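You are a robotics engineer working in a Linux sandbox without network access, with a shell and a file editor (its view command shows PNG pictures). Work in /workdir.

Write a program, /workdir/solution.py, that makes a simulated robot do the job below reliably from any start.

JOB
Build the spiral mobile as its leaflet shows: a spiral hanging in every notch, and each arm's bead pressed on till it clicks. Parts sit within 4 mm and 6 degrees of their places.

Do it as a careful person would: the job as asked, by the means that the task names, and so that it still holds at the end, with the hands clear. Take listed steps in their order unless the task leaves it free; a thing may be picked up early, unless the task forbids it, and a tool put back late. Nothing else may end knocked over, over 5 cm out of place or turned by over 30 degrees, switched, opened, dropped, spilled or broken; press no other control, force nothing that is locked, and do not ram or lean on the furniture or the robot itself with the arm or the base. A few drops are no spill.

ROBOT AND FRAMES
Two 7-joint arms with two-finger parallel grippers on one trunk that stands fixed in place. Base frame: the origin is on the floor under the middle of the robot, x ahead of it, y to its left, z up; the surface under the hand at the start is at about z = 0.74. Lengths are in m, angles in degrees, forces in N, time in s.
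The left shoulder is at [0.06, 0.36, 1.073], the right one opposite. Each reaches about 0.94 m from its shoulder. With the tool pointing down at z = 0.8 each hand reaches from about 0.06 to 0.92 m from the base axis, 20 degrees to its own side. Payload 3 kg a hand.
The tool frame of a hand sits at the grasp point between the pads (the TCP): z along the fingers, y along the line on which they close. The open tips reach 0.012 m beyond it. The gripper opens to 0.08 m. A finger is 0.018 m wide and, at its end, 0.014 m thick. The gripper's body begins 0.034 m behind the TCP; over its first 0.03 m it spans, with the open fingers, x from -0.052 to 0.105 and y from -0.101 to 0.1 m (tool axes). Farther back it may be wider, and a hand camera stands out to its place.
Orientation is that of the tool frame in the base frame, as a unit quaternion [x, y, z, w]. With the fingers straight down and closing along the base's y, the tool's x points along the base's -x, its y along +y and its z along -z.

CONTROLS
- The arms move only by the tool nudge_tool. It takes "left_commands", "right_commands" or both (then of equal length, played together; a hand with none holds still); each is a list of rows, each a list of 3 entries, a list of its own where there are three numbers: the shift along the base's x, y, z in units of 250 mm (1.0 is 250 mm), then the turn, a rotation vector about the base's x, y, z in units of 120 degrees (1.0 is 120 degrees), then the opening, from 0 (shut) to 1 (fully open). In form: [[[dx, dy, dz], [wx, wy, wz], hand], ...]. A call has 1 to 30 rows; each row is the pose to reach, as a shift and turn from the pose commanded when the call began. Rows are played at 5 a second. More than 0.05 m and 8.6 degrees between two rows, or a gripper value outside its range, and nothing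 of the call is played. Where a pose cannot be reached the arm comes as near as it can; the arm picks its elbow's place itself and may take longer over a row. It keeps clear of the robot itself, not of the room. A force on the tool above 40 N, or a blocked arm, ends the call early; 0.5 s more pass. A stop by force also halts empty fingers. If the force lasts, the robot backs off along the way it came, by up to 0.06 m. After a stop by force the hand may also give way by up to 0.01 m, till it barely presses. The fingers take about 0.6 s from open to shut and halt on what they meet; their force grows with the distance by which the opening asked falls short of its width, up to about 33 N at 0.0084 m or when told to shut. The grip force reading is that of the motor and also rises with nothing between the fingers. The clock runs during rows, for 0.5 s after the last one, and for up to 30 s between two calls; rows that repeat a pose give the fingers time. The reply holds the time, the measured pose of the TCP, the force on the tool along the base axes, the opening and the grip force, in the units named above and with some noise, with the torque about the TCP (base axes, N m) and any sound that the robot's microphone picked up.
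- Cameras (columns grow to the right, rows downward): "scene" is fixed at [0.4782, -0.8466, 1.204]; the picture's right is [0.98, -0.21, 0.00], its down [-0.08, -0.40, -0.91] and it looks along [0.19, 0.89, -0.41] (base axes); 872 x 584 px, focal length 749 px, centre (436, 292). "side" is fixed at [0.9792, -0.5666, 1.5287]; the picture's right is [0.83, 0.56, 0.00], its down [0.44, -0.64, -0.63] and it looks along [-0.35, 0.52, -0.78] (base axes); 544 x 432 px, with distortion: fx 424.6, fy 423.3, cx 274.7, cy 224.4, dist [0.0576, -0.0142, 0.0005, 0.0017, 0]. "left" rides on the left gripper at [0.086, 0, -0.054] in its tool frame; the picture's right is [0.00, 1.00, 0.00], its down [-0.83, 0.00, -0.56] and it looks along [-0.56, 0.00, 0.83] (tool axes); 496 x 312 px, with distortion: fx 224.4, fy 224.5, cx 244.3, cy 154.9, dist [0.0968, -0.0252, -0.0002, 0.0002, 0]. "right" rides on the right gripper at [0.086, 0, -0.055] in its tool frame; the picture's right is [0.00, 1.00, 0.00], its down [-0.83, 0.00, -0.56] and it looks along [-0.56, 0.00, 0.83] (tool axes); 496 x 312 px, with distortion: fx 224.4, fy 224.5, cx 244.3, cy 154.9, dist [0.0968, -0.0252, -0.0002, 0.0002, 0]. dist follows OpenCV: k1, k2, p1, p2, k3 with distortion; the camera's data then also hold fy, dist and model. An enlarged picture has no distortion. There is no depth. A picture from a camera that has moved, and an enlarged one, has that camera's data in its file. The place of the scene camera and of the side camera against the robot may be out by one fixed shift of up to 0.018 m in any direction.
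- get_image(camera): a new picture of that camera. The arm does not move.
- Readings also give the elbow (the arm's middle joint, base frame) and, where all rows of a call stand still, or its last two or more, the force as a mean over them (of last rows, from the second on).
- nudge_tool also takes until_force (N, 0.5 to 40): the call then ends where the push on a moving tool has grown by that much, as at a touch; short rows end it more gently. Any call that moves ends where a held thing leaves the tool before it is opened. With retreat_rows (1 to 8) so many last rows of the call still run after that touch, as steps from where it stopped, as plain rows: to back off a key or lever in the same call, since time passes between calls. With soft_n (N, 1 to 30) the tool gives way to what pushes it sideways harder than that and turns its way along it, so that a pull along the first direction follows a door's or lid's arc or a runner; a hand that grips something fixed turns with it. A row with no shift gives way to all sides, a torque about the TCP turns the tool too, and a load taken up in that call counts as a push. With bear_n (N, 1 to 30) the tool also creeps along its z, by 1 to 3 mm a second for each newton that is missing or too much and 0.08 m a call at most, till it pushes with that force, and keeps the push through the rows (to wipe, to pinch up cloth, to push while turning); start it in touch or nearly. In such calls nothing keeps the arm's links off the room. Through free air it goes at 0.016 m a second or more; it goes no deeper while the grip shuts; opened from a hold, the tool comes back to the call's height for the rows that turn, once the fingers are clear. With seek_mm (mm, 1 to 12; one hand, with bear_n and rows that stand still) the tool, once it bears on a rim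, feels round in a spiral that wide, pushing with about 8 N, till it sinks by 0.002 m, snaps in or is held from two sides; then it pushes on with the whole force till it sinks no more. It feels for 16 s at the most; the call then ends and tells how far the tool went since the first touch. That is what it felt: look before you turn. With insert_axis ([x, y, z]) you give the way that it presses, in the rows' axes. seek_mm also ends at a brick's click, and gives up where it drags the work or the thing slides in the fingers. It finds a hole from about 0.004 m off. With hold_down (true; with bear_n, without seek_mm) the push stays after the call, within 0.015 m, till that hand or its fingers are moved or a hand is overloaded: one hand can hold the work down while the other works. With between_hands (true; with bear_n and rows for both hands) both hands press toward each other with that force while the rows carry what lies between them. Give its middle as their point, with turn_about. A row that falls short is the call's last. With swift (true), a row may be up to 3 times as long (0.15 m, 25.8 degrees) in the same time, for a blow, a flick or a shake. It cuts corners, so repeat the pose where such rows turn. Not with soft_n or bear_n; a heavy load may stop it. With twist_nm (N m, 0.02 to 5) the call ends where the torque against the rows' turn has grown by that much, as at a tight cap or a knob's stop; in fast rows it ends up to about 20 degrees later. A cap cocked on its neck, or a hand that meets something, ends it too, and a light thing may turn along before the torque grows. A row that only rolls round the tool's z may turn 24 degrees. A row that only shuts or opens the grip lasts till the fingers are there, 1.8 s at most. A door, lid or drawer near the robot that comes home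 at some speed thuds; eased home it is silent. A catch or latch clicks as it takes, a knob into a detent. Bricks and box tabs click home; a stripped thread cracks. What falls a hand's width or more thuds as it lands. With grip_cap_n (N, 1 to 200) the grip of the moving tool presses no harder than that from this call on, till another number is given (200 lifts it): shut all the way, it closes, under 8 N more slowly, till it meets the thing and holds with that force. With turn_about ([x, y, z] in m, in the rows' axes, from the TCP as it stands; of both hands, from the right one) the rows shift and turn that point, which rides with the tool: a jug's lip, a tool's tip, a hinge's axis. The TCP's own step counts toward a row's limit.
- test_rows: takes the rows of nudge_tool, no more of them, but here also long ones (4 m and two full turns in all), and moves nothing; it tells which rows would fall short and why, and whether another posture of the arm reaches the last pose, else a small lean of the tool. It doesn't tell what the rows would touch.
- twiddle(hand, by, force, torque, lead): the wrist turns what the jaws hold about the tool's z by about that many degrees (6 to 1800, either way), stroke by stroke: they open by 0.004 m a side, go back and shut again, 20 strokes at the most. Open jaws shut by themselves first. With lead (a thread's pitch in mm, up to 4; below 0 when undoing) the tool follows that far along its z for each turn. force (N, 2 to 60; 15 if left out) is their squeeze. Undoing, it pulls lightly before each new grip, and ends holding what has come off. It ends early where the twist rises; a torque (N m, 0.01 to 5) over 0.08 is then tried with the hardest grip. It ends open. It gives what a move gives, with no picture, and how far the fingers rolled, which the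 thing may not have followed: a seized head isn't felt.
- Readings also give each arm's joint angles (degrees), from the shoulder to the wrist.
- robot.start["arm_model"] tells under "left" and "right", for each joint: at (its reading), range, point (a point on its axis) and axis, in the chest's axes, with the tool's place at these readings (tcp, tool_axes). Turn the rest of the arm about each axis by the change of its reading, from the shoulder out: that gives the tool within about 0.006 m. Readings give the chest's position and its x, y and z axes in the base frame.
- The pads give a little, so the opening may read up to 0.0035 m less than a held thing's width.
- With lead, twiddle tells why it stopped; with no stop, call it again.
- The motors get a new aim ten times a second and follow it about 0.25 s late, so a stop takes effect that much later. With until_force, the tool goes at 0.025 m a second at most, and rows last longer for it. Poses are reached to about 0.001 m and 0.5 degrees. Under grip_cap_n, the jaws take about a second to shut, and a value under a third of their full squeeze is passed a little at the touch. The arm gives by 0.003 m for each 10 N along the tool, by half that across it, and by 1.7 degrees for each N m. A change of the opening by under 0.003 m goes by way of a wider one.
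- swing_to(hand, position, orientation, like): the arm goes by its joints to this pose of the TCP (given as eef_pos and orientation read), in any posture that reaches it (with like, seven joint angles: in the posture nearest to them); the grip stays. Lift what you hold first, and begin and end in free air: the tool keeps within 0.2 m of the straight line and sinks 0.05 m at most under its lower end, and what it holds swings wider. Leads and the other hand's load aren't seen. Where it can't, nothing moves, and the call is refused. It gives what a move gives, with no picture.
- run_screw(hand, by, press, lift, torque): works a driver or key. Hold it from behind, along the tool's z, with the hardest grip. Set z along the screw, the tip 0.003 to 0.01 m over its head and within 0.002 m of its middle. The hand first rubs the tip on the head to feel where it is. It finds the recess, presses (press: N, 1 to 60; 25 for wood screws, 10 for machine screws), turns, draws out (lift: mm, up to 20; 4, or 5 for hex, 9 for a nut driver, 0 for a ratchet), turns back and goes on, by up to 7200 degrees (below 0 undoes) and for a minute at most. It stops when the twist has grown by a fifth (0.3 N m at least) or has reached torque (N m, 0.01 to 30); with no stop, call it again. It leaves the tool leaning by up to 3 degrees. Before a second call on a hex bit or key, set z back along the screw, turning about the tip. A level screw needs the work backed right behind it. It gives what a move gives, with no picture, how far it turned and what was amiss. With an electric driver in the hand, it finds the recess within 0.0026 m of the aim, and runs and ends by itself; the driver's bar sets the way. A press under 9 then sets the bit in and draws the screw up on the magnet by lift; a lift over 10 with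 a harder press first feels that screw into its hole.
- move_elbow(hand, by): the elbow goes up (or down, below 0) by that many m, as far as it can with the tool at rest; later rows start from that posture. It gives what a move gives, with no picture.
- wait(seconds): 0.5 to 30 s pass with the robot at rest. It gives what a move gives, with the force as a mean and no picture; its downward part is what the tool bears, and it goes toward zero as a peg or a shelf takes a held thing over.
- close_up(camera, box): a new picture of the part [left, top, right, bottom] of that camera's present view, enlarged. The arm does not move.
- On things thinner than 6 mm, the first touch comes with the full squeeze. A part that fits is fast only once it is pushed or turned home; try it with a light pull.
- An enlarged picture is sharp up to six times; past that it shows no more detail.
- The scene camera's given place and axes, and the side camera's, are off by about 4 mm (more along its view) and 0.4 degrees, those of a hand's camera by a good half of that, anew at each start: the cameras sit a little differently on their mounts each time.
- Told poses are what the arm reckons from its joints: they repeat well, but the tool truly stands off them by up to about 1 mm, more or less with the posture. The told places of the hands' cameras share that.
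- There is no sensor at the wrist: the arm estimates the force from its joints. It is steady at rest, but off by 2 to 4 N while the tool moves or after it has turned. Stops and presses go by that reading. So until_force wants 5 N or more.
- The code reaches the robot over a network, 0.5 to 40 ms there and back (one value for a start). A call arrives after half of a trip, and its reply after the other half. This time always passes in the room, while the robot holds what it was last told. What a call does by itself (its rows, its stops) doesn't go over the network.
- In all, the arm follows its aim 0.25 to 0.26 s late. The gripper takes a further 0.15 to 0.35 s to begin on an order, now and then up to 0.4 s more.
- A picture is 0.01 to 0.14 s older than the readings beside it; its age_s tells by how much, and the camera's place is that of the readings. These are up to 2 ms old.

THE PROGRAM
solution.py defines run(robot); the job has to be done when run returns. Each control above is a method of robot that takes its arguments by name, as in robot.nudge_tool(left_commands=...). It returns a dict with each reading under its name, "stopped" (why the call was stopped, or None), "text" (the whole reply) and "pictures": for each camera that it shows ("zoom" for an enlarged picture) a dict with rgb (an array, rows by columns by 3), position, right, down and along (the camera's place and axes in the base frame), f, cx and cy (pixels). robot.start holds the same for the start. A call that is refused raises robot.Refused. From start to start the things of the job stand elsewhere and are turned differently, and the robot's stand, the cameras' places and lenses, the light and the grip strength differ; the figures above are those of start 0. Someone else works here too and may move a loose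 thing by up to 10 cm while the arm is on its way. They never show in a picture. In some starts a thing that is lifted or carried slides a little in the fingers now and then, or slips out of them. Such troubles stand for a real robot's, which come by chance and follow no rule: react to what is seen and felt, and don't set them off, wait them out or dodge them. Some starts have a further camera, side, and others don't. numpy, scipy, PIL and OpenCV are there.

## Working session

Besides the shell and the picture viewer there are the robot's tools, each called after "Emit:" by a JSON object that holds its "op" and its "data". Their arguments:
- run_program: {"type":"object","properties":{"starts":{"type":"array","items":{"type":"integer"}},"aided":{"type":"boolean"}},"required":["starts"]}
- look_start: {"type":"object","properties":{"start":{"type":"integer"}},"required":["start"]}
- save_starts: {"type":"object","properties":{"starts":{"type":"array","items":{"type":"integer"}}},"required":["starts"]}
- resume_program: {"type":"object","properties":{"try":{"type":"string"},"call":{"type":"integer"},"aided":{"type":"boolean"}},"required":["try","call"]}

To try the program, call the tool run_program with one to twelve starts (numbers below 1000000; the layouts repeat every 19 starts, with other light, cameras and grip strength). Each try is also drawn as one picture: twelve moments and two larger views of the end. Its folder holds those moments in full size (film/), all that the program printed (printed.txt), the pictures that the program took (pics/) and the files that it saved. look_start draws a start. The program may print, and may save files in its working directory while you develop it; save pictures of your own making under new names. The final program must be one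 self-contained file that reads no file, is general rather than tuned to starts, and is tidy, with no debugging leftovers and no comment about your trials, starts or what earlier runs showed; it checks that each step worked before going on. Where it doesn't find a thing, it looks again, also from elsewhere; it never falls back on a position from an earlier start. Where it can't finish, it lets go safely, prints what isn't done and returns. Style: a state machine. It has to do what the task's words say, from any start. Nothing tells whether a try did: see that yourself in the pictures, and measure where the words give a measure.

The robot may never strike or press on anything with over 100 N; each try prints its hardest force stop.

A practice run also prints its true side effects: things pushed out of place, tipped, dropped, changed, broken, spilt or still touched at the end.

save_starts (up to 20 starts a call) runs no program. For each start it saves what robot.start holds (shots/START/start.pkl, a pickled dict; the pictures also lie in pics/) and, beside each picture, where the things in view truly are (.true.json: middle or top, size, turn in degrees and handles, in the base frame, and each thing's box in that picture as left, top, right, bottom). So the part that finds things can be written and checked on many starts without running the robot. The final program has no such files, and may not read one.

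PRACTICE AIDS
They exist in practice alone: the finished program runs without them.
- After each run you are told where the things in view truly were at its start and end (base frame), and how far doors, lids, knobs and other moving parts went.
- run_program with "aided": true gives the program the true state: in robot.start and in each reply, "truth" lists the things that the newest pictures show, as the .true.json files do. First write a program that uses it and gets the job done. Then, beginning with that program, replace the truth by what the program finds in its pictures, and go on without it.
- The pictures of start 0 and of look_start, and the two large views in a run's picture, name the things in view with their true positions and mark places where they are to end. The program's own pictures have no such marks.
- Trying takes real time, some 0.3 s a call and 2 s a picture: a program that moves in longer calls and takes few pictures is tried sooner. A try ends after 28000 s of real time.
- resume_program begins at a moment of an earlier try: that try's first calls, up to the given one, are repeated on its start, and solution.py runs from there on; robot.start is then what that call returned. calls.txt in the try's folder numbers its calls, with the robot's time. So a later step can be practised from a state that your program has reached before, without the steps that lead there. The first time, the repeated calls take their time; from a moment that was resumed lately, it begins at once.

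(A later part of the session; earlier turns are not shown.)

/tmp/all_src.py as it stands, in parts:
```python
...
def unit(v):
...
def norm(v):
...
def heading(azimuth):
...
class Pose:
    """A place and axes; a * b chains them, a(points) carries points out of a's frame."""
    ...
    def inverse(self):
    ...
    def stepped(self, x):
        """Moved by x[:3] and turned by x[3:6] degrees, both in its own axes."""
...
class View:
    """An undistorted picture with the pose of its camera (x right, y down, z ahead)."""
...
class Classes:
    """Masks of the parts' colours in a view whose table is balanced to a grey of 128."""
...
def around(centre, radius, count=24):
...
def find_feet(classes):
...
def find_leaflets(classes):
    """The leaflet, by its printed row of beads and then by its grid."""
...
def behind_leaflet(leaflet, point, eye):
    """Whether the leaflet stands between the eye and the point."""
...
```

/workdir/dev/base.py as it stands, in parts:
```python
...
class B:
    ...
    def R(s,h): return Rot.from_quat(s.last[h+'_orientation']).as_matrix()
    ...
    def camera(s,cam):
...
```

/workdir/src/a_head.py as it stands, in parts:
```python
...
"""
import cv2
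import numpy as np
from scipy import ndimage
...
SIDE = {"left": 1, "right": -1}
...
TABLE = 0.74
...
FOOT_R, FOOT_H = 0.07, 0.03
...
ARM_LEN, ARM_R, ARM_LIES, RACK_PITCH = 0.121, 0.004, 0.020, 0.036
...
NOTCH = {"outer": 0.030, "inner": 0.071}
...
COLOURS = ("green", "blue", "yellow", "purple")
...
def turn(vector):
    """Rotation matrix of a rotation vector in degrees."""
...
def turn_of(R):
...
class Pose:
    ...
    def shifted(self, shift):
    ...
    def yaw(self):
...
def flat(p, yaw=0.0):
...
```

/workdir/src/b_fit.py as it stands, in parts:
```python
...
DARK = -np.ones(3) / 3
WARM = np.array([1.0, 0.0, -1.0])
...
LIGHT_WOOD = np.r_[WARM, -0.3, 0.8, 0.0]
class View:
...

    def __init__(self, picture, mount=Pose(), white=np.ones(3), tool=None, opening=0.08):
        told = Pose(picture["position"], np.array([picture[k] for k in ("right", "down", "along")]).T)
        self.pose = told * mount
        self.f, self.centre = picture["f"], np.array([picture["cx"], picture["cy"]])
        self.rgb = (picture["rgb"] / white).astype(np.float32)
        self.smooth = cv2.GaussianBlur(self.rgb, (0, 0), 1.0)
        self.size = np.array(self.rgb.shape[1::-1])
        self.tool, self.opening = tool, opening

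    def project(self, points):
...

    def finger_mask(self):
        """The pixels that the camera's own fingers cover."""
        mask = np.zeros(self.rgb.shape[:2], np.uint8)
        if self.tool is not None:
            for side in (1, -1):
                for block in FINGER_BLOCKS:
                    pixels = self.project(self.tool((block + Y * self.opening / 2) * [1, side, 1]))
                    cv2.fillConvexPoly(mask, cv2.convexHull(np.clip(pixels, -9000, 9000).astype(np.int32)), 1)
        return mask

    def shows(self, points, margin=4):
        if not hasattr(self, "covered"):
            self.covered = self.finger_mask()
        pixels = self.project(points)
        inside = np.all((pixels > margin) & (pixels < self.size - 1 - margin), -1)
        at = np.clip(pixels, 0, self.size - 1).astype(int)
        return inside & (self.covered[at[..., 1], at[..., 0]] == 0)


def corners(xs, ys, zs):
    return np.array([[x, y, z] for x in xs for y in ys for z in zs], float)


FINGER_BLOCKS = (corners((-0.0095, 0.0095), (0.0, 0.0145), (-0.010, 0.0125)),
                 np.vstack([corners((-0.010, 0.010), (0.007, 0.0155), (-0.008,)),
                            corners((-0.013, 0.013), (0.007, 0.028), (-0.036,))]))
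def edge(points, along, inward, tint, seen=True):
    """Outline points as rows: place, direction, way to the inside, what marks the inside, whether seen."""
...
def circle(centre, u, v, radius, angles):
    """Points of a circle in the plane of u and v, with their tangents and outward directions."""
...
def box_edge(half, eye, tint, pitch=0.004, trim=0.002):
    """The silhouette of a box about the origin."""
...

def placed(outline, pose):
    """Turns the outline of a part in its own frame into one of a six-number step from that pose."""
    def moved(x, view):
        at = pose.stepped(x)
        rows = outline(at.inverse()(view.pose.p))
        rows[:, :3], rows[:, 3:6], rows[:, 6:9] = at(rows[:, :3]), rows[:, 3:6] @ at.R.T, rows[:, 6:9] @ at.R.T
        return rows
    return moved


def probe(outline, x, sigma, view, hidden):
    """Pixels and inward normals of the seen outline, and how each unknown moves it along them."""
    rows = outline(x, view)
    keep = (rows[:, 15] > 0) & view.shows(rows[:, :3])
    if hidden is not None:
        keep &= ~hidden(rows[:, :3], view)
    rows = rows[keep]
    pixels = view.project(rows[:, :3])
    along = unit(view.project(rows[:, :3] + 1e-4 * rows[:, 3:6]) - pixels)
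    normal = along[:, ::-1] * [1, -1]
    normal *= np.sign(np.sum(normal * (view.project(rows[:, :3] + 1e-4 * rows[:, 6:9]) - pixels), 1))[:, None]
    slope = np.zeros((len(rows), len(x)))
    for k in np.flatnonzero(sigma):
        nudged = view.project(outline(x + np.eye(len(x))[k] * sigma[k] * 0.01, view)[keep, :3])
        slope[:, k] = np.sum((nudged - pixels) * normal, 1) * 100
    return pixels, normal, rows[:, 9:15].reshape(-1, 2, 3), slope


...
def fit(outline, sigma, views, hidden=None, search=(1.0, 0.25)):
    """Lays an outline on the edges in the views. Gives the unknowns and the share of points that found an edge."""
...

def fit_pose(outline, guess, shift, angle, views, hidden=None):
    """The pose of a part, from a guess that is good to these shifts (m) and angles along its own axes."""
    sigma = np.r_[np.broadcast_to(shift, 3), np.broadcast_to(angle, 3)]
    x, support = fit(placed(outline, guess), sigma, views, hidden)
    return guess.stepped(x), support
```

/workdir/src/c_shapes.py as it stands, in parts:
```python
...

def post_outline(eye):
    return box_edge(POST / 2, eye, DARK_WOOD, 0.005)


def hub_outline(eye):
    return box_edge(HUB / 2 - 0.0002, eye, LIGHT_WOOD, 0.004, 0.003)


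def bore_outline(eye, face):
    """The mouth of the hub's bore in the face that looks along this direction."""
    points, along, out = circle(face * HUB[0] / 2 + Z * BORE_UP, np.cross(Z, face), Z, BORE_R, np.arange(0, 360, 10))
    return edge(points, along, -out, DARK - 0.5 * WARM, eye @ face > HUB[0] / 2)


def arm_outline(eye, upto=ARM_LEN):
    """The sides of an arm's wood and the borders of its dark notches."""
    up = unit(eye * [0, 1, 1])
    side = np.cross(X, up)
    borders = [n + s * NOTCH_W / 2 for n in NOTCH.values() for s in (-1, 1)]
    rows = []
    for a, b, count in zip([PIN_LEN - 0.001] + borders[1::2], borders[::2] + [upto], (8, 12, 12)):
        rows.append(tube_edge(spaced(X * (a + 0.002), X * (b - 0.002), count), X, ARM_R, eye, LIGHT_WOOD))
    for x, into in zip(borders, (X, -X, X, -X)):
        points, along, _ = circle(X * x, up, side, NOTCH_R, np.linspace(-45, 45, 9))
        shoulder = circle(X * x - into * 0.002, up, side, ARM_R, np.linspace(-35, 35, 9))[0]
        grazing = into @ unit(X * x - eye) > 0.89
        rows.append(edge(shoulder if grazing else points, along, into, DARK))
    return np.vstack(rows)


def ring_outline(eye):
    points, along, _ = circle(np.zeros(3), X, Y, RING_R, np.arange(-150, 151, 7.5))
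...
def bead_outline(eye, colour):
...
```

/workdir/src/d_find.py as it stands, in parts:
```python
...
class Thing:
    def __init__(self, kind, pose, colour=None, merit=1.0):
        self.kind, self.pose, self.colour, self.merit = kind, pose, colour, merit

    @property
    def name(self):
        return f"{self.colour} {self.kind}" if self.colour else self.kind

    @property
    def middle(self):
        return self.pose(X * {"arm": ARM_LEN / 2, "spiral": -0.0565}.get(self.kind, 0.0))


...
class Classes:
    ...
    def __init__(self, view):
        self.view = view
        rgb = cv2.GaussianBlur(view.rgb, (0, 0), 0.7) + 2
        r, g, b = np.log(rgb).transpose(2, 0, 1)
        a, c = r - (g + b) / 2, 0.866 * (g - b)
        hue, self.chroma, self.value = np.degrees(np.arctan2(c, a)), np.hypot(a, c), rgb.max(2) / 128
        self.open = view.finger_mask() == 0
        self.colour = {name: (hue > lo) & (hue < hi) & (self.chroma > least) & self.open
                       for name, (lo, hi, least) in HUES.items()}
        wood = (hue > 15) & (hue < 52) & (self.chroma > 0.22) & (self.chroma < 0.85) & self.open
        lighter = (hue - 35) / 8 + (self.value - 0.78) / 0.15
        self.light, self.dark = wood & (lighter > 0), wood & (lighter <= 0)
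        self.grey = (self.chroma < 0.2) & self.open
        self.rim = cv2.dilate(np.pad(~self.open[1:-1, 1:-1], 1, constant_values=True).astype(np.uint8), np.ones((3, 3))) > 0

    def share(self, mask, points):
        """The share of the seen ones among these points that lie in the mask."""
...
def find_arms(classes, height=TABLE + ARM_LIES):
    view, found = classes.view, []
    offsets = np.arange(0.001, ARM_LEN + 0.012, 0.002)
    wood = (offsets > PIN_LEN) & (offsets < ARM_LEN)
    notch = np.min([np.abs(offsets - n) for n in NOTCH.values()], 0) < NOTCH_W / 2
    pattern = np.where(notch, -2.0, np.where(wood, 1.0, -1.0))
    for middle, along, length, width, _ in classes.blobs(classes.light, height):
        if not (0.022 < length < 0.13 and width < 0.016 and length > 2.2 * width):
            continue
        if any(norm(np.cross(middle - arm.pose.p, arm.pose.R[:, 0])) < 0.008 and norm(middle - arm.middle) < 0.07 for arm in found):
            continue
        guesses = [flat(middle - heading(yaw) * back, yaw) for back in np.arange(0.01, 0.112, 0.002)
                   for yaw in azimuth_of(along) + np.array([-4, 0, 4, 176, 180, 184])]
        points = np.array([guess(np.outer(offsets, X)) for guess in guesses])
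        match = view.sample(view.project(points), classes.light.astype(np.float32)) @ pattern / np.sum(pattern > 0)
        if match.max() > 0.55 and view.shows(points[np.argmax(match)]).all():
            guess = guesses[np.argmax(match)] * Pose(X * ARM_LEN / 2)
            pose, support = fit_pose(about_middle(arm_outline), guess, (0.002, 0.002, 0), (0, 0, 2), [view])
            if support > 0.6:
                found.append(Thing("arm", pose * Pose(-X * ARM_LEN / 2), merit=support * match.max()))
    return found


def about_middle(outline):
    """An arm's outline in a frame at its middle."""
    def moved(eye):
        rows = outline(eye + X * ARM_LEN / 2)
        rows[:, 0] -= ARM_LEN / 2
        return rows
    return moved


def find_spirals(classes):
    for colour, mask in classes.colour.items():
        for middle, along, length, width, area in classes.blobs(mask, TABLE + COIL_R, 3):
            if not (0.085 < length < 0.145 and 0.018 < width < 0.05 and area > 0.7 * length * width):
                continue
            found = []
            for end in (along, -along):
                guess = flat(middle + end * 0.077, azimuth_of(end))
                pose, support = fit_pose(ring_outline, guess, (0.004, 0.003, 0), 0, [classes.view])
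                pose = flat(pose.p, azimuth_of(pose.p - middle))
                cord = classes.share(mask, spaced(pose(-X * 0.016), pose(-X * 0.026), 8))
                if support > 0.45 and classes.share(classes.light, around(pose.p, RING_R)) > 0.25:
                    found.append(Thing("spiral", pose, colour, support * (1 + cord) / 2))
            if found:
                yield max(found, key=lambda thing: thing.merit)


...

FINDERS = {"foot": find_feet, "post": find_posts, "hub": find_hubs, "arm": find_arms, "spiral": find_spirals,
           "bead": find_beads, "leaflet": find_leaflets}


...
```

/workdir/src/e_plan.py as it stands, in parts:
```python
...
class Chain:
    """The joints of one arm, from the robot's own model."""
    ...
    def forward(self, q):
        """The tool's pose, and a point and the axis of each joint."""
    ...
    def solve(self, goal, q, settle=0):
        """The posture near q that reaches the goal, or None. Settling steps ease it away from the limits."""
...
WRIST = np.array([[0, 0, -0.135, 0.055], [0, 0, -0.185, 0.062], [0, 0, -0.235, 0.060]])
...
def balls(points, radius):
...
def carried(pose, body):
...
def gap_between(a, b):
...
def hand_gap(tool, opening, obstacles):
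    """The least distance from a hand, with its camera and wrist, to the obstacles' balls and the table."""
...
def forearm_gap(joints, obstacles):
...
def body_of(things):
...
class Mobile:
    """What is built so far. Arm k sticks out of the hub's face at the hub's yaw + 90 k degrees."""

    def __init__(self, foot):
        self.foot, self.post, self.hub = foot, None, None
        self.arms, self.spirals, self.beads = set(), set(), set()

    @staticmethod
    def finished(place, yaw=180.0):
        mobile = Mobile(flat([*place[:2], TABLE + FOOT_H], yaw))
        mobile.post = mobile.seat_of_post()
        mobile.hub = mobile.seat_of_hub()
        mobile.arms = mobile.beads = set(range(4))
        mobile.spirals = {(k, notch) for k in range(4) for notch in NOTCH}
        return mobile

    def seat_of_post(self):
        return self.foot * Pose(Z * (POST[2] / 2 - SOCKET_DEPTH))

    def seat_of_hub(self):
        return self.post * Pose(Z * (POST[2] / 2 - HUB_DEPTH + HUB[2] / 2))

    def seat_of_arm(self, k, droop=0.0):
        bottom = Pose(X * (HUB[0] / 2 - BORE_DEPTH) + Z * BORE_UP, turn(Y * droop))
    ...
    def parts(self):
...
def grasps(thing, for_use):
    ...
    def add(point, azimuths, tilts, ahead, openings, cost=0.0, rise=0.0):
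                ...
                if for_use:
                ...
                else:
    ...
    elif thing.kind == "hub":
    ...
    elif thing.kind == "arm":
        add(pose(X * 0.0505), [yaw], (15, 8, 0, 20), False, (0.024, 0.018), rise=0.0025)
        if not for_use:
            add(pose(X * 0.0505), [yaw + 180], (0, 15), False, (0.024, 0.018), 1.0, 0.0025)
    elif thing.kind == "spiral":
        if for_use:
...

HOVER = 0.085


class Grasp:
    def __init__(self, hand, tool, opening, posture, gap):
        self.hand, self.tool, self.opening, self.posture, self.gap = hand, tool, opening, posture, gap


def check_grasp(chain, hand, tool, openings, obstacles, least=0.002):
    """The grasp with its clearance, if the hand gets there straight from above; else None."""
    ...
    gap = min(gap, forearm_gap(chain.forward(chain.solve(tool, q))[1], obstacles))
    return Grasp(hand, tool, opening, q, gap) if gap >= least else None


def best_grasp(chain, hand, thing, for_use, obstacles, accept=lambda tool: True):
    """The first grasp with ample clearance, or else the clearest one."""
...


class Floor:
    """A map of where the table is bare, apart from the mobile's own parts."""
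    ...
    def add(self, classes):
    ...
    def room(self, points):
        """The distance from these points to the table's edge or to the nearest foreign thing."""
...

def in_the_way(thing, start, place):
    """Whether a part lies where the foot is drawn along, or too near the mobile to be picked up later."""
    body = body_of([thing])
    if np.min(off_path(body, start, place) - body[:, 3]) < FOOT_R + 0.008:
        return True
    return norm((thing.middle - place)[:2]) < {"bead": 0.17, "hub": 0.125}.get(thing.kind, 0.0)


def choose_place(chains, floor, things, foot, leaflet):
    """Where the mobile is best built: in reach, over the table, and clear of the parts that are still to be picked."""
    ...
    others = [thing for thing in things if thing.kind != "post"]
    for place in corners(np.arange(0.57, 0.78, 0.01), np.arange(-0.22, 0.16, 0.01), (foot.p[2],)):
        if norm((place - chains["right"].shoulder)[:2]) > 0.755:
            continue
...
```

View /tmp/m.png

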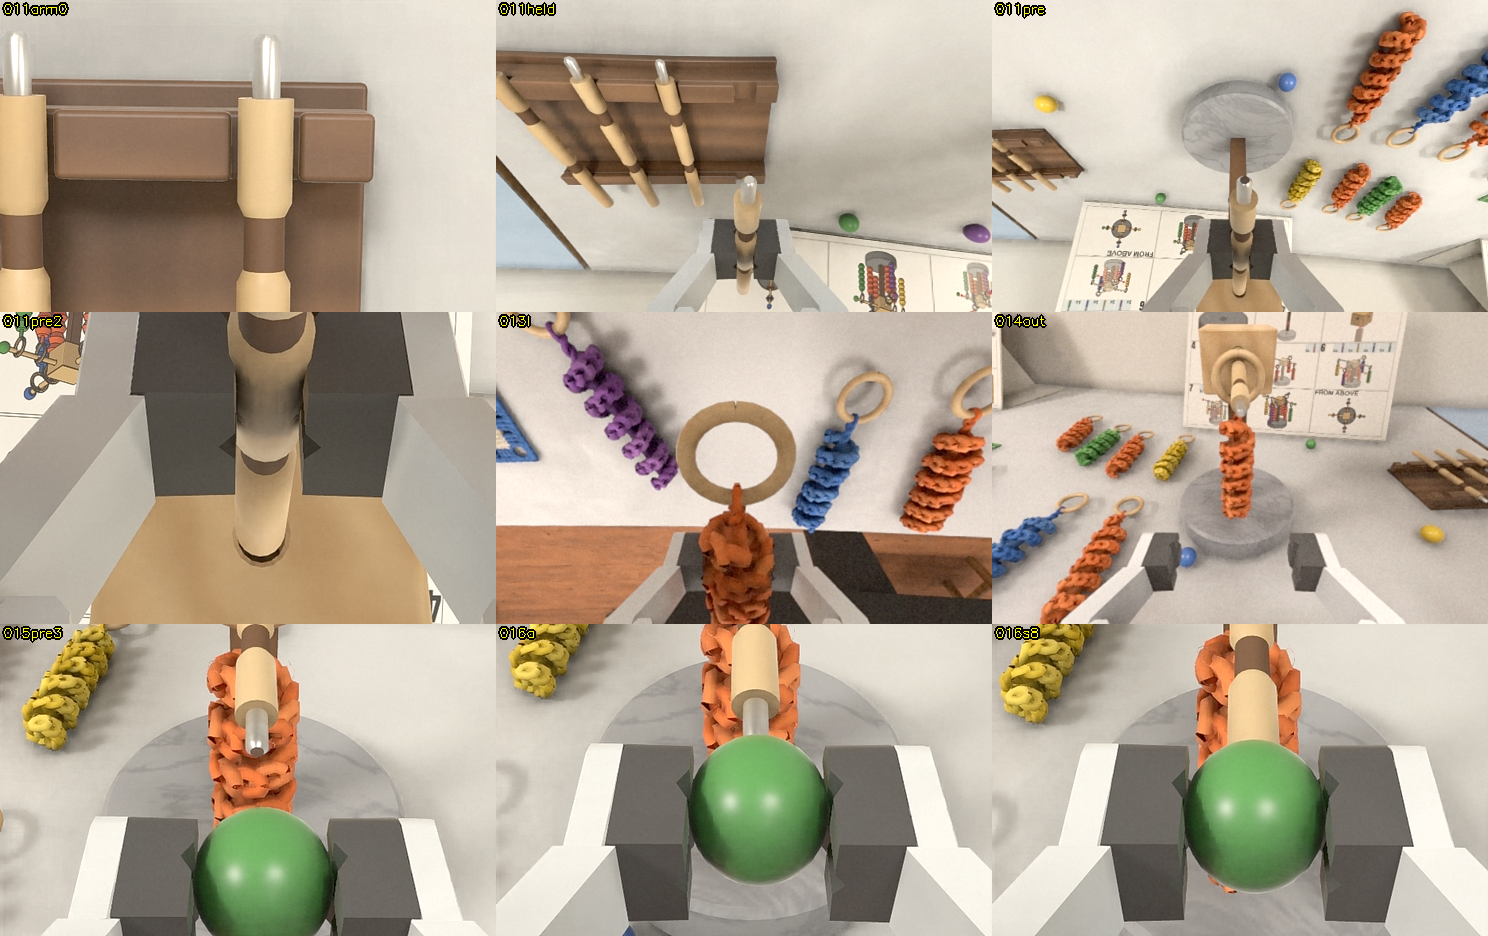

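```bash
cd /workdir; python3 - <<'E'
import pickle,collections
c=collections.Counter()
for s in range(39):
    st=pickle.load(open(f'shots/{s}/start.pkl','rb'))
    for h in('left','right'):
        p=st['pictures'][h]; c[(p.get('model'),p['rgb'].shape,len(p.get('dist',[])))]+=1
    if s<6: print(p['f'],p.get('dist'),st['chest position'],st['chest axes'][0])
print(c)
E
python3 - <<'E'
import re
s=open('/workdir/src/b_fit.py').read()
s=s.replace('''    def __init__(self, picture, mount=Pose(), white=np.ones(3), tool=None, opening=0.08):''','''    def __init__(self, picture, mount=Pose(), white=np.ones(3), tool=None, opening=None):''')
s=s.replace('''        self.tool, self.opening = tool, opening
''','''        self.tool, self.covered = tool, np.zeros(self.rgb.shape[:2], np.uint8)
        if opening is not None:
            for side in (1, -1):
                for finger in FINGER_BLOCKS:
                    pixels = np.clip(self.project(tool((finger + Y * opening / 2) * [1, side, 1])), -9000, 9000)
                    cv2.fillConvexPoly(self.covered, cv2.convexHull(pixels.astype(np.int32)), 1)
''')
a=s.index('    def finger_mask'); b=s.index('        pixels = self.project(points)\n        inside')
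s=s[:a]+'''    def shows(self, points, margin=4):
        """Which points lie in the picture and not behind the camera's own fingers."""
'''+s[b:]
s=s.replace('''def corners(xs''','''def screened(points, eye, screens):
    """Which points have one of these balls (rows of place and radius) between them and the eye."""
    rays, centres = np.atleast_2d(points) - eye, screens[:, :3] - eye
    along = unit(rays) @ centres.T
    aside = np.sum(centres ** 2, 1) - along ** 2
    return np.any((along > 0) & (along < np.linalg.norm(rays, axis=1)[:, None]) & (aside < screens[:, 3] ** 2), 1)


def corners(xs''')
s=s.replace('''def placed(outline, pose):
    """Turns the outline of a part in its own frame into one of a six-number step from that pose."""
    def moved(x, view):
        at = pose.stepped(x)
''','''def placed(outline, pose, pivot):
    """Turns the outline of a part in its own frame into one that rides on a six-number step of the pivot."""
    riding = pivot.inverse() * pose

    def moved(x, view):
        at = pivot.stepped(x) * riding
''')
s=s.replace("keep &= ~hidden(rows[:, :3], view)","keep &= ~screened(rows[:, :3], view.pose.p, hidden)")
a=s.index('def fit_pose')
s=s[:a]+'''def fit_pose(outline, guess, shift, angle, views, hidden=None, pivot=None):
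    """The pose of a part, from a guess that is good to these shifts (m) and angles in its own or the pivot's axes."""
    pivot = pivot or guess
    sigma = np.r_[np.broadcast_to(shift, 3), np.broadcast_to(angle, 3)]
    x, support = fit(placed(outline, guess, pivot), sigma, views, hidden)
    return pivot.stepped(x) * pivot.inverse() * guess, support


'''
open('/workdir/src/b_fit.py','w').write(s)

s=open('/workdir/src/c_shapes.py').read()
s=s.replace('''def post_outline''','''def foot_outline(eye):
    points, along, out = circle(np.zeros(3), X, Y, FOOT_R, np.arange(0, 360, 4))
    points[:, 2] = np.where(out @ eye > FOOT_R, 0.002 - FOOT_H, -0.002)
    return edge(points, along, -out, DARK)


def post_outline''')
s=s.replace('''def hub_outline(eye):
    return box_edge(HUB / 2 - 0.0002, eye, LIGHT_WOOD, 0.004, 0.003)


def bore_outline(eye, face):
    """The mouth of the hub's bore in the face that looks along this direction."""
    points, along, out = circle(face * HUB[0] / 2 + Z * BORE_UP, np.cross(Z, face), Z, BORE_R, np.arange(0, 360, 10))
    return edge(points, along, -out, DARK - 0.5 * WARM, eye @ face > HUB[0] / 2)
''','''def hub_outline(eye, bores=()):
    """The hub's silhouette and the mouths of these empty bores."""
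    rows = [box_edge(HUB / 2 - 0.0002, eye, LIGHT_WOOD, 0.004, 0.003)]
    for face in (heading(90 * k) for k in bores):
        points, along, out = circle(face * HUB[0] / 2 + Z * BORE_UP, np.cross(Z, face), Z, BORE_R, np.arange(0, 360, 10))
        rows.append(edge(points, along, -out, DARK - 0.5 * WARM, unit(eye - face * HUB[0] / 2) @ face > 0.4))
    return np.vstack(rows)
''')
s=s.replace('''        rows.append(edge(shoulder if grazing else points, along, into, DARK))
    return np.vstack(rows)''','''        rows.append(edge(shoulder if grazing else points, along, into, DARK))
    for first in (35, -65):
        points, along, _ = circle(X * PIN_LEN, up * np.sign(eye[0] - PIN_LEN), side, ARM_R, first + np.linspace(0, 30, 4))
        rows.append(edge(points, along, X, LIGHT_WOOD))
    return np.vstack(rows)''')
s=s.replace('''"""The sides of an arm's wood and the borders of its dark notches."""''','''"""The sides of an arm's wood, the borders of its dark notches and its end at the pin."""''')
open('/workdir/src/c_shapes.py','w').write(s)

s=open('/workdir/src/d_find.py').read()
s=s.replace("view.finger_mask() == 0","view.covered == 0")
a=s.index('def about_middle'); b=s.index('def find_spirals')
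s=s[:a]+s[b:]
s=s.replace('''            guess = guesses[np.argmax(match)] * Pose(X * ARM_LEN / 2)
            pose, support = fit_pose(about_middle(arm_outline), guess, (0.002, 0.002, 0), (0, 0, 2), [view])
            if support > 0.6:
                found.append(Thing("arm", pose * Pose(-X * ARM_LEN / 2), merit=support * match.max()))
    return found
''','''            guess = guesses[np.argmax(match)]
            pose, support = fit_pose(arm_outline, guess, (0.002, 0.002, 0), (0, 0, 2), [view], None, guess * Pose(X * 0.06))
            on_table = classes.share(classes.grey, pose(corners(np.arange(0.015, 0.09, 0.005), (-0.012, 0.012), (0,)))) > 0.6
            if support > 0.6 and on_table == (height < TABLE + ARM_LIES):
                found.append(Thing("arm", pose, merit=support * match.max()))
    return found


def find_fallen_arms(classes):
    return find_arms(classes, TABLE + ARM_R)
''')
s=s.replace('''FINDERS = {"foot": find_feet, "post": find_posts, "hub": find_hubs, "arm": find_arms, "spiral": find_spirals,
           "bead": find_beads, "leaflet": find_leaflets}
''','''FINDERS = (find_posts, find_hubs, find_arms, find_fallen_arms, find_spirals, find_beads)
''')
s=s.replace('''        self.kind, self.pose, self.colour, self.merit = kind, pose, colour, merit
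''','''        self.kind, self.pose, self.colour, self.merit = kind, pose, colour, merit

    def at(self, pose):
        return Thing(self.kind, pose, self.colour, self.merit)

    def outline(self, eye):
        if self.kind == "bead":
            return bead_outline(eye, self.colour)
        return {"post": post_outline, "hub": hub_outline, "arm": arm_outline, "spiral": ring_outline}[self.kind](eye)
''')
open('/workdir/src/d_find.py','w').write(s)
E
grep -n "bead_outline" -A8 src/c_shapes.py | head -12; cut -c1-250 runs/007_start3/log.txt | tail -14;  cut -c1-200 runs/010_start3/log.txt | head -12; cut -c1-200 runs/012_start3/log.txt | tail -22
```

```text
224.4 [ 0.0968 -0.0252 -0.0002  0.0002  0.    ] [0.0001, 0.0001, 1.073] [1.0, 0.0004, 0.0]
224.4 [ 0.0968 -0.0252 -0.0002  0.0002  0.    ] [-0.0002, -0.0002, 1.0729] [1.0, 0.0004, 0.0]
224.4 [ 0.0968 -0.0252 -0.0002  0.0002  0.    ] [-0.0, -0.0, 1.0731] [1.0, 0.0004, 0.0]
224.4 [ 0.0968 -0.0252 -0.0002  0.0002  0.    ] [-0.0001, -0.0, 1.0729] [1.0, 0.0, 0.0]
224.4 [ 0.0968 -0.0252 -0.0002  0.0002  0.    ] [0.0, 0.0002, 1.073] [1.0, 0.0004, 0.0]
224.4 [ 0.0968 -0.0252 -0.0002  0.0002  0.    ] [-0.0001, 0.0001, 1.073] [1.0, 0.0004, 0.0]
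Counter({('radial', (312, 496, 3), 5): 78})
78:def bead_outline(eye, colour):
79-    far = norm(eye)
80-    u = unit(np.cross(eye, [0.3, 0.5, 0.1]))
81-    points, along, out = circle(eye * (BEAD_R / far) ** 2, u, unit(np.cross(eye, u)),
82-                                BEAD_R * np.sqrt(1 - (BEAD_R / far) ** 2), np.arange(0, 360, 7.5))
83-    return edge(points, along, -out, TINTS[colour], points[:, 2] > -BEAD_LIES + 0.001)
84-
85-
86-def leaflet_outline(eye):
[11]  t=14.2 right p=[0.6507, -0.1189, 0.9553] F=[-0.7, 1.0, 2.2] M=[0.1, 0.11, -0.05] o=0.0174 g=39.3 q=[31.0, 17.1, -7.4, 120.1, -53.3, 27.8, 89.6] None []
[12]  t=17.1 right p=[0.626, 0.0219, 0.9179] F=[-2.6, -2.3, 29.4] M=[-0.9, 0.1, -0.17] o=0.0189 g=39.7 q=[90.3, 52.5, -60.2, 123.5, -9.1, -19.2, 60.8] None []
[13]  t=18.1 right p=[0.6279, 0.0216, 0.9019] F=[-0.7, 2.5, 1.8] M=[-0.15, 0.16, -0.13] o=0.0174 g=39.0 q=[89.6, 55.3, -59.1, 122.8, -7.2, -21.1, 61.5] stopped in row 2 (right hand): the force on the tool passed its limit at 40 N (the readings are fr
     mobile foot [0.632, 0.024, 0.755] 100.0 0 [0.74, 0.77]
     mobile post [0.633, 0.022, 0.859] 99.0 1 [0.77, 0.948]
[15]  t=18.8 right p=[0.6265, 0.025, 0.9023] F=[-1.1, 2.1, 2.4] M=[-0.02, 0.11, -0.12] o=0.0174 g=39.4 q=[89.8, 55.3, -59.1, 122.7, -7.0, -20.7, 61.6] None ['stops so far: 1, the hardest at 40 N']
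     mobile foot [0.632, 0.024, 0.755] 100.0 0 [0.74, 0.77]
     mobile post [0.632, 0.026, 0.86] 99.0 1 [0.771, 0.949]
[18] down t=22.5 right p=[0.6271, 0.0244, 0.8777] F=[1.7, -1.7, 2.0] M=[-0.11, 0.18, 0.2] o=0.0174 g=39.3 q=[88.8, 59.0, -57.5, 121.5, -4.8, -22.4, 62.3] stopped in row 16 (right hand): the force on the tool changed by as much as was asked; the comma
     mobile foot [0.632, 0.024, 0.755] 100.0 0 [0.74, 0.77]
     mobile post [0.632, 0.025, 0.835] 99.0 1 [0.746, 0.924]
[20] seek t=39.6 right p=[0.6271, 0.0254, 0.8764] F=[-1.0, -3.8, 9.6] M=[-0.58, 0.3, -0.01] o=0.0174 g=39.2 q=[88.1, 58.2, -56.2, 121.3, -2.6, -21.7, 58.9] None ['the right tool went since the first touch: [0.0003, 0.0011, -0.001]', 'stops so far: 1,
     mobile foot [0.632, 0.024, 0.755] 100.0 0 [0.74, 0.77]
     mobile post [0.633, 0.026, 0.835] 100.0 1 [0.746, 0.924]
[0]  t=56.2 right p=[0.6323, 0.0236, 0.9749] F=[-0.1, 0.2, -3.5] M=[-0.3, 0.07, -0.1] o=0.0558 g=39.2 q=[72.7, 40.7, -50.1, 89.7, 33.7, 65.2, 4.8]  
     mobile post [0.632, 0.024, 0.835] 100.0 0 [0.746, 0.924]
     mobile hub [0.632, 0.024, 0.957] 101.0 1 [0.935, 0.98]
[3] down t=60.5 right p=[0.6322, 0.0229, 0.9437] F=[-0.1, 0.6, 4.1] M=[0.04, 0.1, 0.1] o=0.0558 g=38.6 q=[71.7, 42.5, -48.1, 91.1, 34.8, 62.0, 4.1] stopped in row 19 (right hand): the force on the too
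     mobile post [0.632, 0.024, 0.835] 100.0 0 [0.746, 0.924]
     mobile hub [0.632, 0.023, 0.926] 101.0 1 [0.904, 0.949]
[5] down t=63.2 right p=[0.6327, 0.0232, 0.9433] F=[-0.3, 0.2, 16.2] M=[-0.09, 0.09, -0.03] o=0.0558 g=38.1 q=[71.5, 42.5, -47.9, 91.1, 34.9, 61.6, 4.1]  
     mobile post [0.633, 0.024, 0.835] 100.0 0 [0.746, 0.924]
     mobile hub [0.633, 0.024, 0.926] 101.0 1 [0.903, 0.948]
[8] up t=67.6 right p=[0.6318, 0.0236, 0.9478] F=[-1.0, 1.6, -1.4] M=[-0.17, -0.13, 0.0] o=0.0558 g=38.8 q=[71.6, 42.0, -47.9, 91.0, 34.3, 62.2, 4.4]  
     mobile foot [0.632, 0.024, 0.755] 100.0 0 [0.74, 0.77]
     mobile post [0.632, 0.024, 0.835] 100.0 0 [0.746, 0.924]
     mobile hub [0.579, 0.025, 0.926] -171.0 0 [0.904, 0.948]
     mobile arm [0.49, 0.009, 0.934] -80.0 90 [0.929, 0.939]
[6]  t=104.5 right p=[0.4819, 0.0079, 0.9363] F=[-0.6, 0.8, -0.1] M=[-0.03, -0.11, 0.06] o=0.0068 g=38.8 q=[98.0, 15.4, -54.9, 133.7, 9.5, 25.1, 26.8]  
     mobile hub [0.58, 0.025, 0.926] -171.0 1 [0.904, 0.948]
     mobile arm [0.494, 0.01, 0.935] -80.0 90 [0.93, 0.94]
[8]  t=105.6 right p=[0.4862, 0.0079, 0.9358] F=[-0.2, 0.2, 0.5] M=[0.1, 0.1, -0.09] o=0.0068 g=39.0 q=[96.9, 16.0, -54.1, 133.0, 10.3, 25.3, 26.0]  
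     mobile hub [0.58, 0.025, 0.926] -171.0 1 [0.904, 0.948]
     mobile arm [0.498, 0.01, 0.934] -80.0 90 [0.929, 0.939]
[10]  t=106.7 right p=[0.4902, 0.0091, 0.9361] F=[-0.5, 0.3, -0.2] M=[-0.15, -0.08, 0.05] o=0.0068 g=38.6 q=[95.9, 16.5, -53.4, 132.3, 11.0, 25.6, 25.3]  
     mobile hub [0.581, 0.025, 0.926] -170.0 2 [0.903, 0.949]
     mobile arm [0.502, 0.011, 0.935] -80.0 90 [0.93, 0.94]
[12]  t=107.8 right p=[0.4937, 0.0097, 0.936] F=[0.3, 0.9, -0.4] M=[-0.21, 0.0, -0.03] o=0.0068 g=38.8 q=[95.0, 17.0, -52.7, 131.6, 11.6, 25.8, 24.7]  
     mobile hub [0.582, 0.026, 0.926] -170.0 2 [0.903, 0.949]
     mobile arm [0.506, 0.012, 0.935] -80.0 90 [0.93, 0.94]
[14]  t=109.0 right p=[0.4979, 0.0104, 0.9357] F=[-0.1, -0.8, 0.4] M=[0.05, -0.07, 0.02] o=0.0068 g=38.6 q=[94.1, 17.5, -52.1, 130.9, 12.3, 26.0, 24.0]  
     mobile hub [0.582, 0.025, 0.926] -170.0 1 [0.903, 0.949]
     mobile arm [0.51, 0.013, 0.934] -80.0 90 [0.929, 0.939]
[16]  t=110.1 right p=[0.5016, 0.0105, 0.9361] F=[0.5, 0.2, -1.2] M=[0.07, -0.05, -0.21] o=0.0068 g=39.4 q=[93.3, 17.9, -51.5, 130.3, 12.8, 26.2, 23.3]  
     mobile hub [0.583, 0.025, 0.926] -170.0 3 [0.903, 0.949]
     mobile arm [0.514, 0.013, 0.935] -80.0 90 [0.93, 0.94]
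     mobile hub [0.579, 0.025, 0.926] -170.0 0 [0.904, 0.948]
     mobile arm [0.509, 0.012, 0.931] -80.0 93 [0.924, 0.939]
```

```bash
cd /workdir; cat > src/f_hand.py <<'E'
# ---------------------------------------------------------------- the hands

OPEN, FREE = 0.08, 0.04
GRIPPED = {"post": (0.014, 0.021), "hub": (0.052, 0.060), "arm": (0.004, 0.0095), "spiral": (0.018, 0.032),
           "bead": (0.015, 0.0215)}


class Trouble(Exception):
    """Something went wrong that a fresh try may mend."""


class Link:
    """The robot with its latest readings."""

    def __init__(self, robot):
        self.robot, self.reading = robot, robot.start

    def call(self, control, **arguments):
        try:
            reply = getattr(self.robot, control)(**arguments)
        except self.robot.Refused as refusal:
            raise Trouble(f"{control} was refused: {refusal}")
        if "left_eef_pos" in reply:
            self.reading = reply
        return reply


class Hand:
    """One arm with its gripper and camera. What it holds is a Thing whose pose is in the tool's frame."""

    def __init__(self, link, name):
        start = link.reading
        self.link, self.name, self.lens = link, name, start["pictures"][name]
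        self.chain = Chain(start["arm_model"][name], Pose(start["chest position"], np.array(start["chest axes"]).T))
        self.camera = self.pose.inverse() * View(self.lens).pose
        self.mount, self.white = Pose(), np.ones(3)
        self.aim, self.held, self.taken_from = OPEN, None, None

    def read(self, what):
        return np.array(self.link.reading[f"{self.name}_{what}"], float)

    @property
    def pose(self):
        return Pose(self.read("eef_pos"), Rotation.from_quat(self.read("orientation")).as_matrix())

    @property
    def load(self):
        """The held part as it stands in the room."""
        return self.held.at(self.pose * self.held.pose)

    def body(self):
        joints, pose = self.chain.forward(self.read("joint angles"))[1], self.pose
        links = np.vstack([np.linspace(joints[0], joints[3], 6), np.linspace(joints[3], joints[4], 7)])
        palm = balls(corners((0,), np.linspace(-0.07, 0.07, 5), (-0.07,)), 0.042)
        fingers = balls(corners((0,), np.array([-1, 1]) * (self.read("opening") / 2 + 0.01), (0, -0.02)), 0.017)
        hand = np.vstack([palm, fingers, WRIST, balls([[0.09, 0, -0.065], [0.055, 0, -0.085]], 0.022)])
        return np.vstack([balls(links, 0.075), carried(pose, hand), body_of([self.load] if self.held else [])])

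    def look(self, points=None, margin=0.006, mask_fingers=True):
        """A picture from the hand's camera, enlarged around these points."""
        lens, size = self.lens, np.array(self.lens["rgb"].shape[1::-1], float)
        middle, share = size / 2, 1.0
        if points is not None:
            local = (self.pose * self.camera).inverse()(np.atleast_2d(points))
            local = (local[:, None] + margin * corners((-1, 1), (-1, 1), (0,))).reshape(-1, 3)
            rays = np.c_[np.clip(local[:, :2] / np.maximum(local[:, 2:], 0.01), -1.2, 1.2), np.ones(len(local))]
            matrix = np.array([[lens["f"], 0, lens["cx"]], [0, lens.get("fy", lens["f"]), lens["cy"]], [0, 0, 1]])
            pixels = cv2.projectPoints(rays, np.zeros(3), np.zeros(3), matrix, np.array(lens.get("dist", np.zeros(5)), float))[0]
            pixels = np.clip(pixels[:, 0], 0, size)
            share = np.clip(np.max(np.ptp(pixels, axis=0) / size), 1 / 6, 1)
            middle = np.clip((pixels.min(0) + pixels.max(0)) / 2, share * size / 2, size - share * size / 2)
        box = np.clip(np.r_[middle - share * size / 2, middle + share * size / 2], 0, np.r_[size, size])
        picture = self.link.call("close_up", camera=self.name, box=box.tolist())["pictures"]["zoom"]
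        return View(picture, self.mount, self.white, self.pose, self.read("opening") if mask_fingers else None)

    def calibrate(self):
        """Finds how the camera truly sits, from the finger pads in its picture. Tells whether it could."""
        self.mount = Pose()
        views = [self.look(self.pose([0.004, side * 0.045, -0.003]), 0.018, False) for side in (1, -1)]
        x, support = fit(pad_outline, [0.0025] * 3 + [0.2] * 3, views)
        if support > 0.7:
            self.mount = Pose().stepped(x)
        return support > 0.7

    def checked(self, reply):
        """The reply of a move, unless the held part has left the fingers."""
        if self.held and self.read("opening") < GRIPPED[self.held.kind][0]:
            lost, self.held = self.held.name, None
            raise Trouble(f"the {lost} slipped out of the {self.name} hand")
        return reply

    def play(self, steps, **options):
        rows = [[(np.asarray(shift) / 0.25).tolist(), (np.asarray(spin) / 120).tolist(), self.aim / OPEN] for shift, spin in steps]
        return self.checked(self.link.call("nudge_tool", **{f"{self.name}_commands": rows}, **options))

    def step(self, shift, spin=np.zeros(3), pace=0.025, touch=None):
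        """Moves on smoothly by a shift and a turn, or till it feels a touch of that force. Gives the last reply."""
        rows = max(norm(shift) / pace, norm(spin) / 4, 2)
        calls = int(np.ceil(rows / 29))
        time = np.linspace(0, 1, int(np.ceil(rows / calls)) + 1)[1:]
        steps = [(shift * share, spin * share) for share in time ** 2 * (3 - 2 * time) / calls]
        for _ in range(calls):
            reply = self.play(steps, **({"until_force": touch} if touch else {}))
            if reply["stopped"]:
                if not touch:
                    raise Trouble(f"the {self.name} hand was stopped on its way")
                break
        return reply

    def go(self, goal, pace=0.025, touch=None):
        """Goes straight to a pose. Tells whether a touch ended the way before."""
        for _ in range(3):
            shift, spin = goal.p - self.pose.p, turn_of(goal.R @ self.pose.R.T)
            if norm(shift) < 0.0006 and norm(spin) < 0.6:
                break
            if self.step(shift, spin, pace, touch)["stopped"]:
                return True
        if norm(goal.p - self.pose.p) > 0.004:
            raise Trouble(f"the {self.name} hand fell short of its aim")
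        return False

    def grip(self, opening, force=200):
        if opening != self.aim:
            self.aim, self.held = opening, None
            self.play([(np.zeros(3), np.zeros(3))] * (1 if opening else 3), grip_cap_n=force)

    def seek(self, direction, force, width):
        """Feels round for a hole that the held part just missed."""
        return self.play([(np.zeros(3), np.zeros(3))] * 5, bear_n=force, seek_mm=width, insert_axis=direction.tolist())

    def clearance(self, q, obstacles):
        tool, joints, _ = self.chain.forward(q)
        front = np.vstack([balls(tool.p, 0.013), body_of([self.held.at(tool * self.held.pose)] if self.held else [])])
        return min(hand_gap(tool, max(self.aim, self.read("opening")), obstacles), forearm_gap(joints, obstacles),
                   gap_between(front, obstacles), np.min(front[:, 2] - front[:, 3]) - TABLE)

    def free_air(self, q, obstacles):
        """The lowest posture straight above this one that is well clear of everything, or else the clearest."""
        start, first = self.chain.forward(q)[0], self.clearance(q, obstacles)
        best, best_gap = q, first
        for height in np.arange(0.02, 0.27, 0.02):
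            q = self.chain.solve(start.shifted(Z * height), q) if best_gap < FREE else None
            gap = -1 if q is None else self.clearance(q, obstacles)
            if gap < min(0.001, first - 0.003):
                break
            if gap > best_gap + 0.002:
                best, best_gap = q, gap
        return best

    def routes(self, target, obstacles):
        """Chains of postures that lead to the target clear of the obstacles, the shorter ones first."""
        start, narrow = self.read("joint angles"), []
        ends = [(self.chain.forward(q)[0].p, self.clearance(q, obstacles)) for q in (start, target)]
        outward = SIDE[self.name] * self.chain.axes[0, 2]
        for lift, aside in ((0, 0), (10, 0), (20, 0), (10, 15), (32, 0), (22, 25), (0, 25), (35, 40)):
            for stops in ((0.5,), (0.12, 0.88)) if lift or aside else ((),):
                detour = np.array([aside * outward, -lift, 0, 0, 0, 0, 0])
                route = [start] + [start + (target - start) * stop + detour for stop in stops] + [target]
                slack = least = 1.0
                for a, b in zip(route, route[1:]):
                    for q in np.linspace(a, b, 2 + int(np.max(np.abs(b - a) * [3, 3, 2, 3, 1.5, 1.5, 1]) / 7)):
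                        gap, place = self.clearance(q, obstacles), self.chain.forward(q)[0].p
                        wanted = min([0.8 * FREE] + [end_gap - 0.006 + 0.2 * norm(place - end) for end, end_gap in ends])
                        slack, least = min(slack, gap - wanted), min(least, gap)
                if slack >= 0:
                    yield route
                elif least > 0.012:
                    narrow.append((least, route))
        yield from (route for _, route in sorted(narrow, key=lambda found: -found[0]))

    def swing(self, route):
        for a, b in zip(route, route[1:]):
            for q in np.linspace(a, b, 2 + int(np.max(np.abs(b - a) / [50, 40, 60, 50, 70, 60, 130])))[1:]:
                tool = self.chain.forward(q)[0]
                reply = self.checked(self.link.call("swing_to", hand=self.name, position=tool.p.tolist(), like=q.tolist(),
                                                    orientation=Rotation.from_matrix(tool.R).as_quat().tolist()))
                if reply["stopped"]:
                    raise Trouble(f"the {self.name} hand was stopped on its way")

    def travel(self, goal, posture, obstacles):
        """Goes up into free air, over to the goal in the given posture, and down to it."""
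        here = self.read("joint angles")
        rise = self.chain.forward(self.free_air(here, obstacles))[0].p[2] - self.chain.forward(here)[0].p[2]
        if rise > 0.01:
            self.step(Z * rise, pace=0.015)
        above = self.free_air(posture, obstacles)
        route = next(self.routes(above, obstacles), None)
        if route is None:
            raise Trouble(f"the {self.name} hand finds no clear way")
        self.swing(route)
        self.go(goal.shifted(Z * (self.pose.p[2] - goal.p[2]) * (above is not posture)))
        if above is not posture and self.go(goal, touch=12):
            raise Trouble(f"the {self.name} hand met something on its way down")


E
cat > src/g_world.py <<'E'
# ---------------------------------------------------------------- what lies where

PARTS = {"post": 1, "hub": 1, "arm": 4, "orange spiral": 4,
         **{f"{colour} {kind}": 1 for colour in COLOURS for kind in ("spiral", "bead")}}
TRUNK = balls(corners((-0.03,), (-0.1, 0, 0.1), np.arange(0.6, 1.4, 0.08)), 0.12)
SPINES = {"post": np.linspace(-Z * 0.08, Z * 0.08, 12), "hub": around(np.zeros(3), 0.015, 8),
          "arm": np.linspace(X * 0.012, X * 0.118, 16), "spiral": np.linspace(-X * 0.04, -X * 0.12, 12),
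          "bead": around(np.zeros(3), 0.004, 6)}


class World:
    """The loose parts, the leaflet, the bare table and the mobile, as last seen."""

    def __init__(self):
        self.things, self.feet, self.leaflet, self.mobile, self.floor = [], [], None, None, Floor()

    def named(self, name):
        return [thing for thing in self.things if thing.name == name]

    def standing(self, mobile=None):
        """The balls of the mobile, widened by its play, and of the leaflet."""
        mobile = mobile or self.mobile
        body = body_of(mobile.parts() if mobile else [])
        body[:, 3] += np.clip((body[:, 2] - TABLE - FOOT_H) * 0.04, 0, 0.006)
        return np.vstack([body, body_of([self.leaflet] if self.leaflet else [])])

    def obstacles(self, but=None, mobile=None):
        return np.vstack([body_of([thing for thing in self.things if thing is not but]), self.standing(mobile), TRUNK])

    def in_sight(self, point, eye, screens):
        if self.leaflet and behind_leaflet(self.leaflet, point, eye):
            return False
        return not screened(point, eye, screens)[0]

    def take_in(self, view, screens, mapping=False):
        """Brings the list of things up to date with a picture, parts of which the screens' balls cover."""
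        classes, eye = Classes(view), view.pose.p
        if mapping:
            self.floor.add(classes)
            self.feet += find_feet(classes)
        for leaflet in find_leaflets(classes):
            if self.leaflet is None or leaflet.merit > self.leaflet.merit:
                self.leaflet = leaflet
        if self.mobile and self.mobile.post:
            screens = np.vstack([screens, body_of(self.mobile.parts()[1:]) + [0, 0, 0, 0.004]])
        for thing in list(self.things):
            spine = thing.pose(SPINES[thing.kind])
            if (view.shows(spine).all() and norm(thing.middle - eye) < 0.5 and not screened(spine, eye, screens).any()
                    and classes.share(classes.grey, spine) > 0.8):
                self.things.remove(thing)
        seen = [thing for finder in FINDERS for thing in finder(classes)
                if 0.36 < thing.middle[0] < 1.0 and abs(thing.middle[1]) < 0.62 and self.in_sight(thing.middle, eye, screens)]
        for thing in seen:
            same = [old for old in self.named(thing.name) if old not in seen and norm(old.middle - thing.middle) < 0.02]
            thing.merit *= min(1.0, 0.35 / norm(thing.middle - eye))
            if not same or thing.merit > 0.8 * same[0].merit:
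                self.things = [old for old in self.things if old not in same] + [thing]
        if self.leaflet and mapping:
            self.things = [thing for thing in self.things if not behind_leaflet(self.leaflet, thing.middle, eye)]
        return seen

    def spots(self, thing, place):
        """Free places to lay a part, clear of the way from the foot to the given place; the nearest first."""
        others = body_of([other for other in self.things if other is not thing])
        found = []
        for spin in (0,) if thing.kind == "bead" else (0, 30, -30, 60, -60, 90, -90):
            lying = thing.at(Pose((0, 0, 0), turn(Z * spin) @ thing.pose.R))
            body = body_of([lying]) - np.r_[lying.middle, 0]
            middles = corners(np.arange(0.44, 0.8, 0.02), np.arange(-0.46, 0.47, 0.02), (thing.middle[2],))
            for middle in middles[self.floor.room(middles) > 0.03]:
                there = body + np.r_[middle, 0]
                if np.min(self.floor.room(there) - there[:, 3]) > 0.018 and gap_between(there, others) > 0.022:
                    spot = lying.at(lying.pose.shifted(middle - lying.middle))
                    if not in_the_way(spot, self.mobile.foot.p, place, 0.012):
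                        found.append((norm(middle - thing.middle) + abs(spin) / 600, spot))
        return [spot for _, spot in sorted(found, key=lambda spot: spot[0])]


E
python3 - <<'E'
s=open('/workdir/src/e_plan.py').read()
s=s.replace('''def in_the_way(thing, start, place):''','''def in_the_way(thing, start, place, margin=0.0):''')
s=s.replace("< FOOT_R + 0.008:\n        return True","< FOOT_R + 0.008 + margin:\n        return True")
s=s.replace('''.get(thing.kind, 0.0)''','''.get(thing.kind, 0.0) + margin''')
s=s.replace('''    @staticmethod
    def finished(place, yaw=180.0):
        mobile = Mobile(flat([*place[:2], TABLE + FOOT_H], yaw))
        mobile.post = mobile.seat_of_post()
        mobile.hub = mobile.seat_of_hub()
        mobile.arms = mobile.beads = set(range(4))
        mobile.spirals = {(k, notch) for k in range(4) for notch in NOTCH}
        return mobile
''','''    def turned(self, yaw):
        """How it would stand, upright, with the hub at this yaw."""
        mobile = Mobile(flat(self.foot.p, yaw))
        mobile.post = mobile.seat_of_post()
        mobile.hub = mobile.seat_of_hub()
        mobile.arms, mobile.spirals, mobile.beads = self.arms, self.spirals, self.beads
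        return mobile

    def settle(self, hub):
        """Takes in where the hub was seen; the post leans to it."""
        self.hub = hub
        self.post = Pose(self.seat_of_post().p + (hub.p - self.foot.p) * [0.5, 0.5, 0], hub.R)
''')
s=s.replace('''class Grasp:
    def __init__(self, hand, tool, opening, posture, gap):
        self.hand, self.tool, self.opening, self.posture, self.gap = hand, tool, opening, posture, gap


def check_grasp(chain, hand, tool,''','''Grasp = namedtuple("Grasp", "tool opening posture gap")


def check_grasp(chain, tool,''').replace("HOVER = 0.085\n\n\nGrasp","HOVER = 0.085\nGrasp")
s=s.replace("Grasp(hand, tool, opening, q, gap)","Grasp(tool, opening, q, gap)")
s=s.replace("def best_grasp(chain, hand, thing,","def best_grasp(chain, thing,").replace("check_grasp(chain, hand, tool,","check_grasp(chain, tool,")
s=s.replace("def choose_place(chains, floor,","def choose_place(chain, floor,").replace('chains["right"].shoulder','chain.shoulder')
s=s.replace("np.arange(0.57, 0.78, 0.01)","np.arange(0.60, 0.78, 0.01)")
s=s.replace('''        add(pose(X * 0.0505), [yaw], (15, 8, 0, 20), False, (0.024, 0.018), rise=0.0025)
        if not for_use:
            add(pose(X * 0.0505), [yaw + 180], (0, 15), False, (0.024, 0.018), 1.0, 0.0025)''','''        tilts = (15, 8, 0, 20) if pose.p[2] > TABLE + ARM_LIES / 2 else (0,)
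        add(pose(X * 0.0505), [yaw], tilts, False, (0.024, 0.018), rise=0.0025)
        if not for_use:
            add(pose(X * 0.0505), [yaw + 180], tilts, False, (0.024, 0.018), 1.0, 0.0025)''')
open('/workdir/src/e_plan.py','w').write(s)
s=open('/workdir/src/a_head.py').read()
s=s.replace("import cv2\n","from collections import Counter, namedtuple\nfrom enum import Enum\n\nimport cv2\n")
open('/workdir/src/a_head.py','w').write(s)
E
```

```text
(no output)
```

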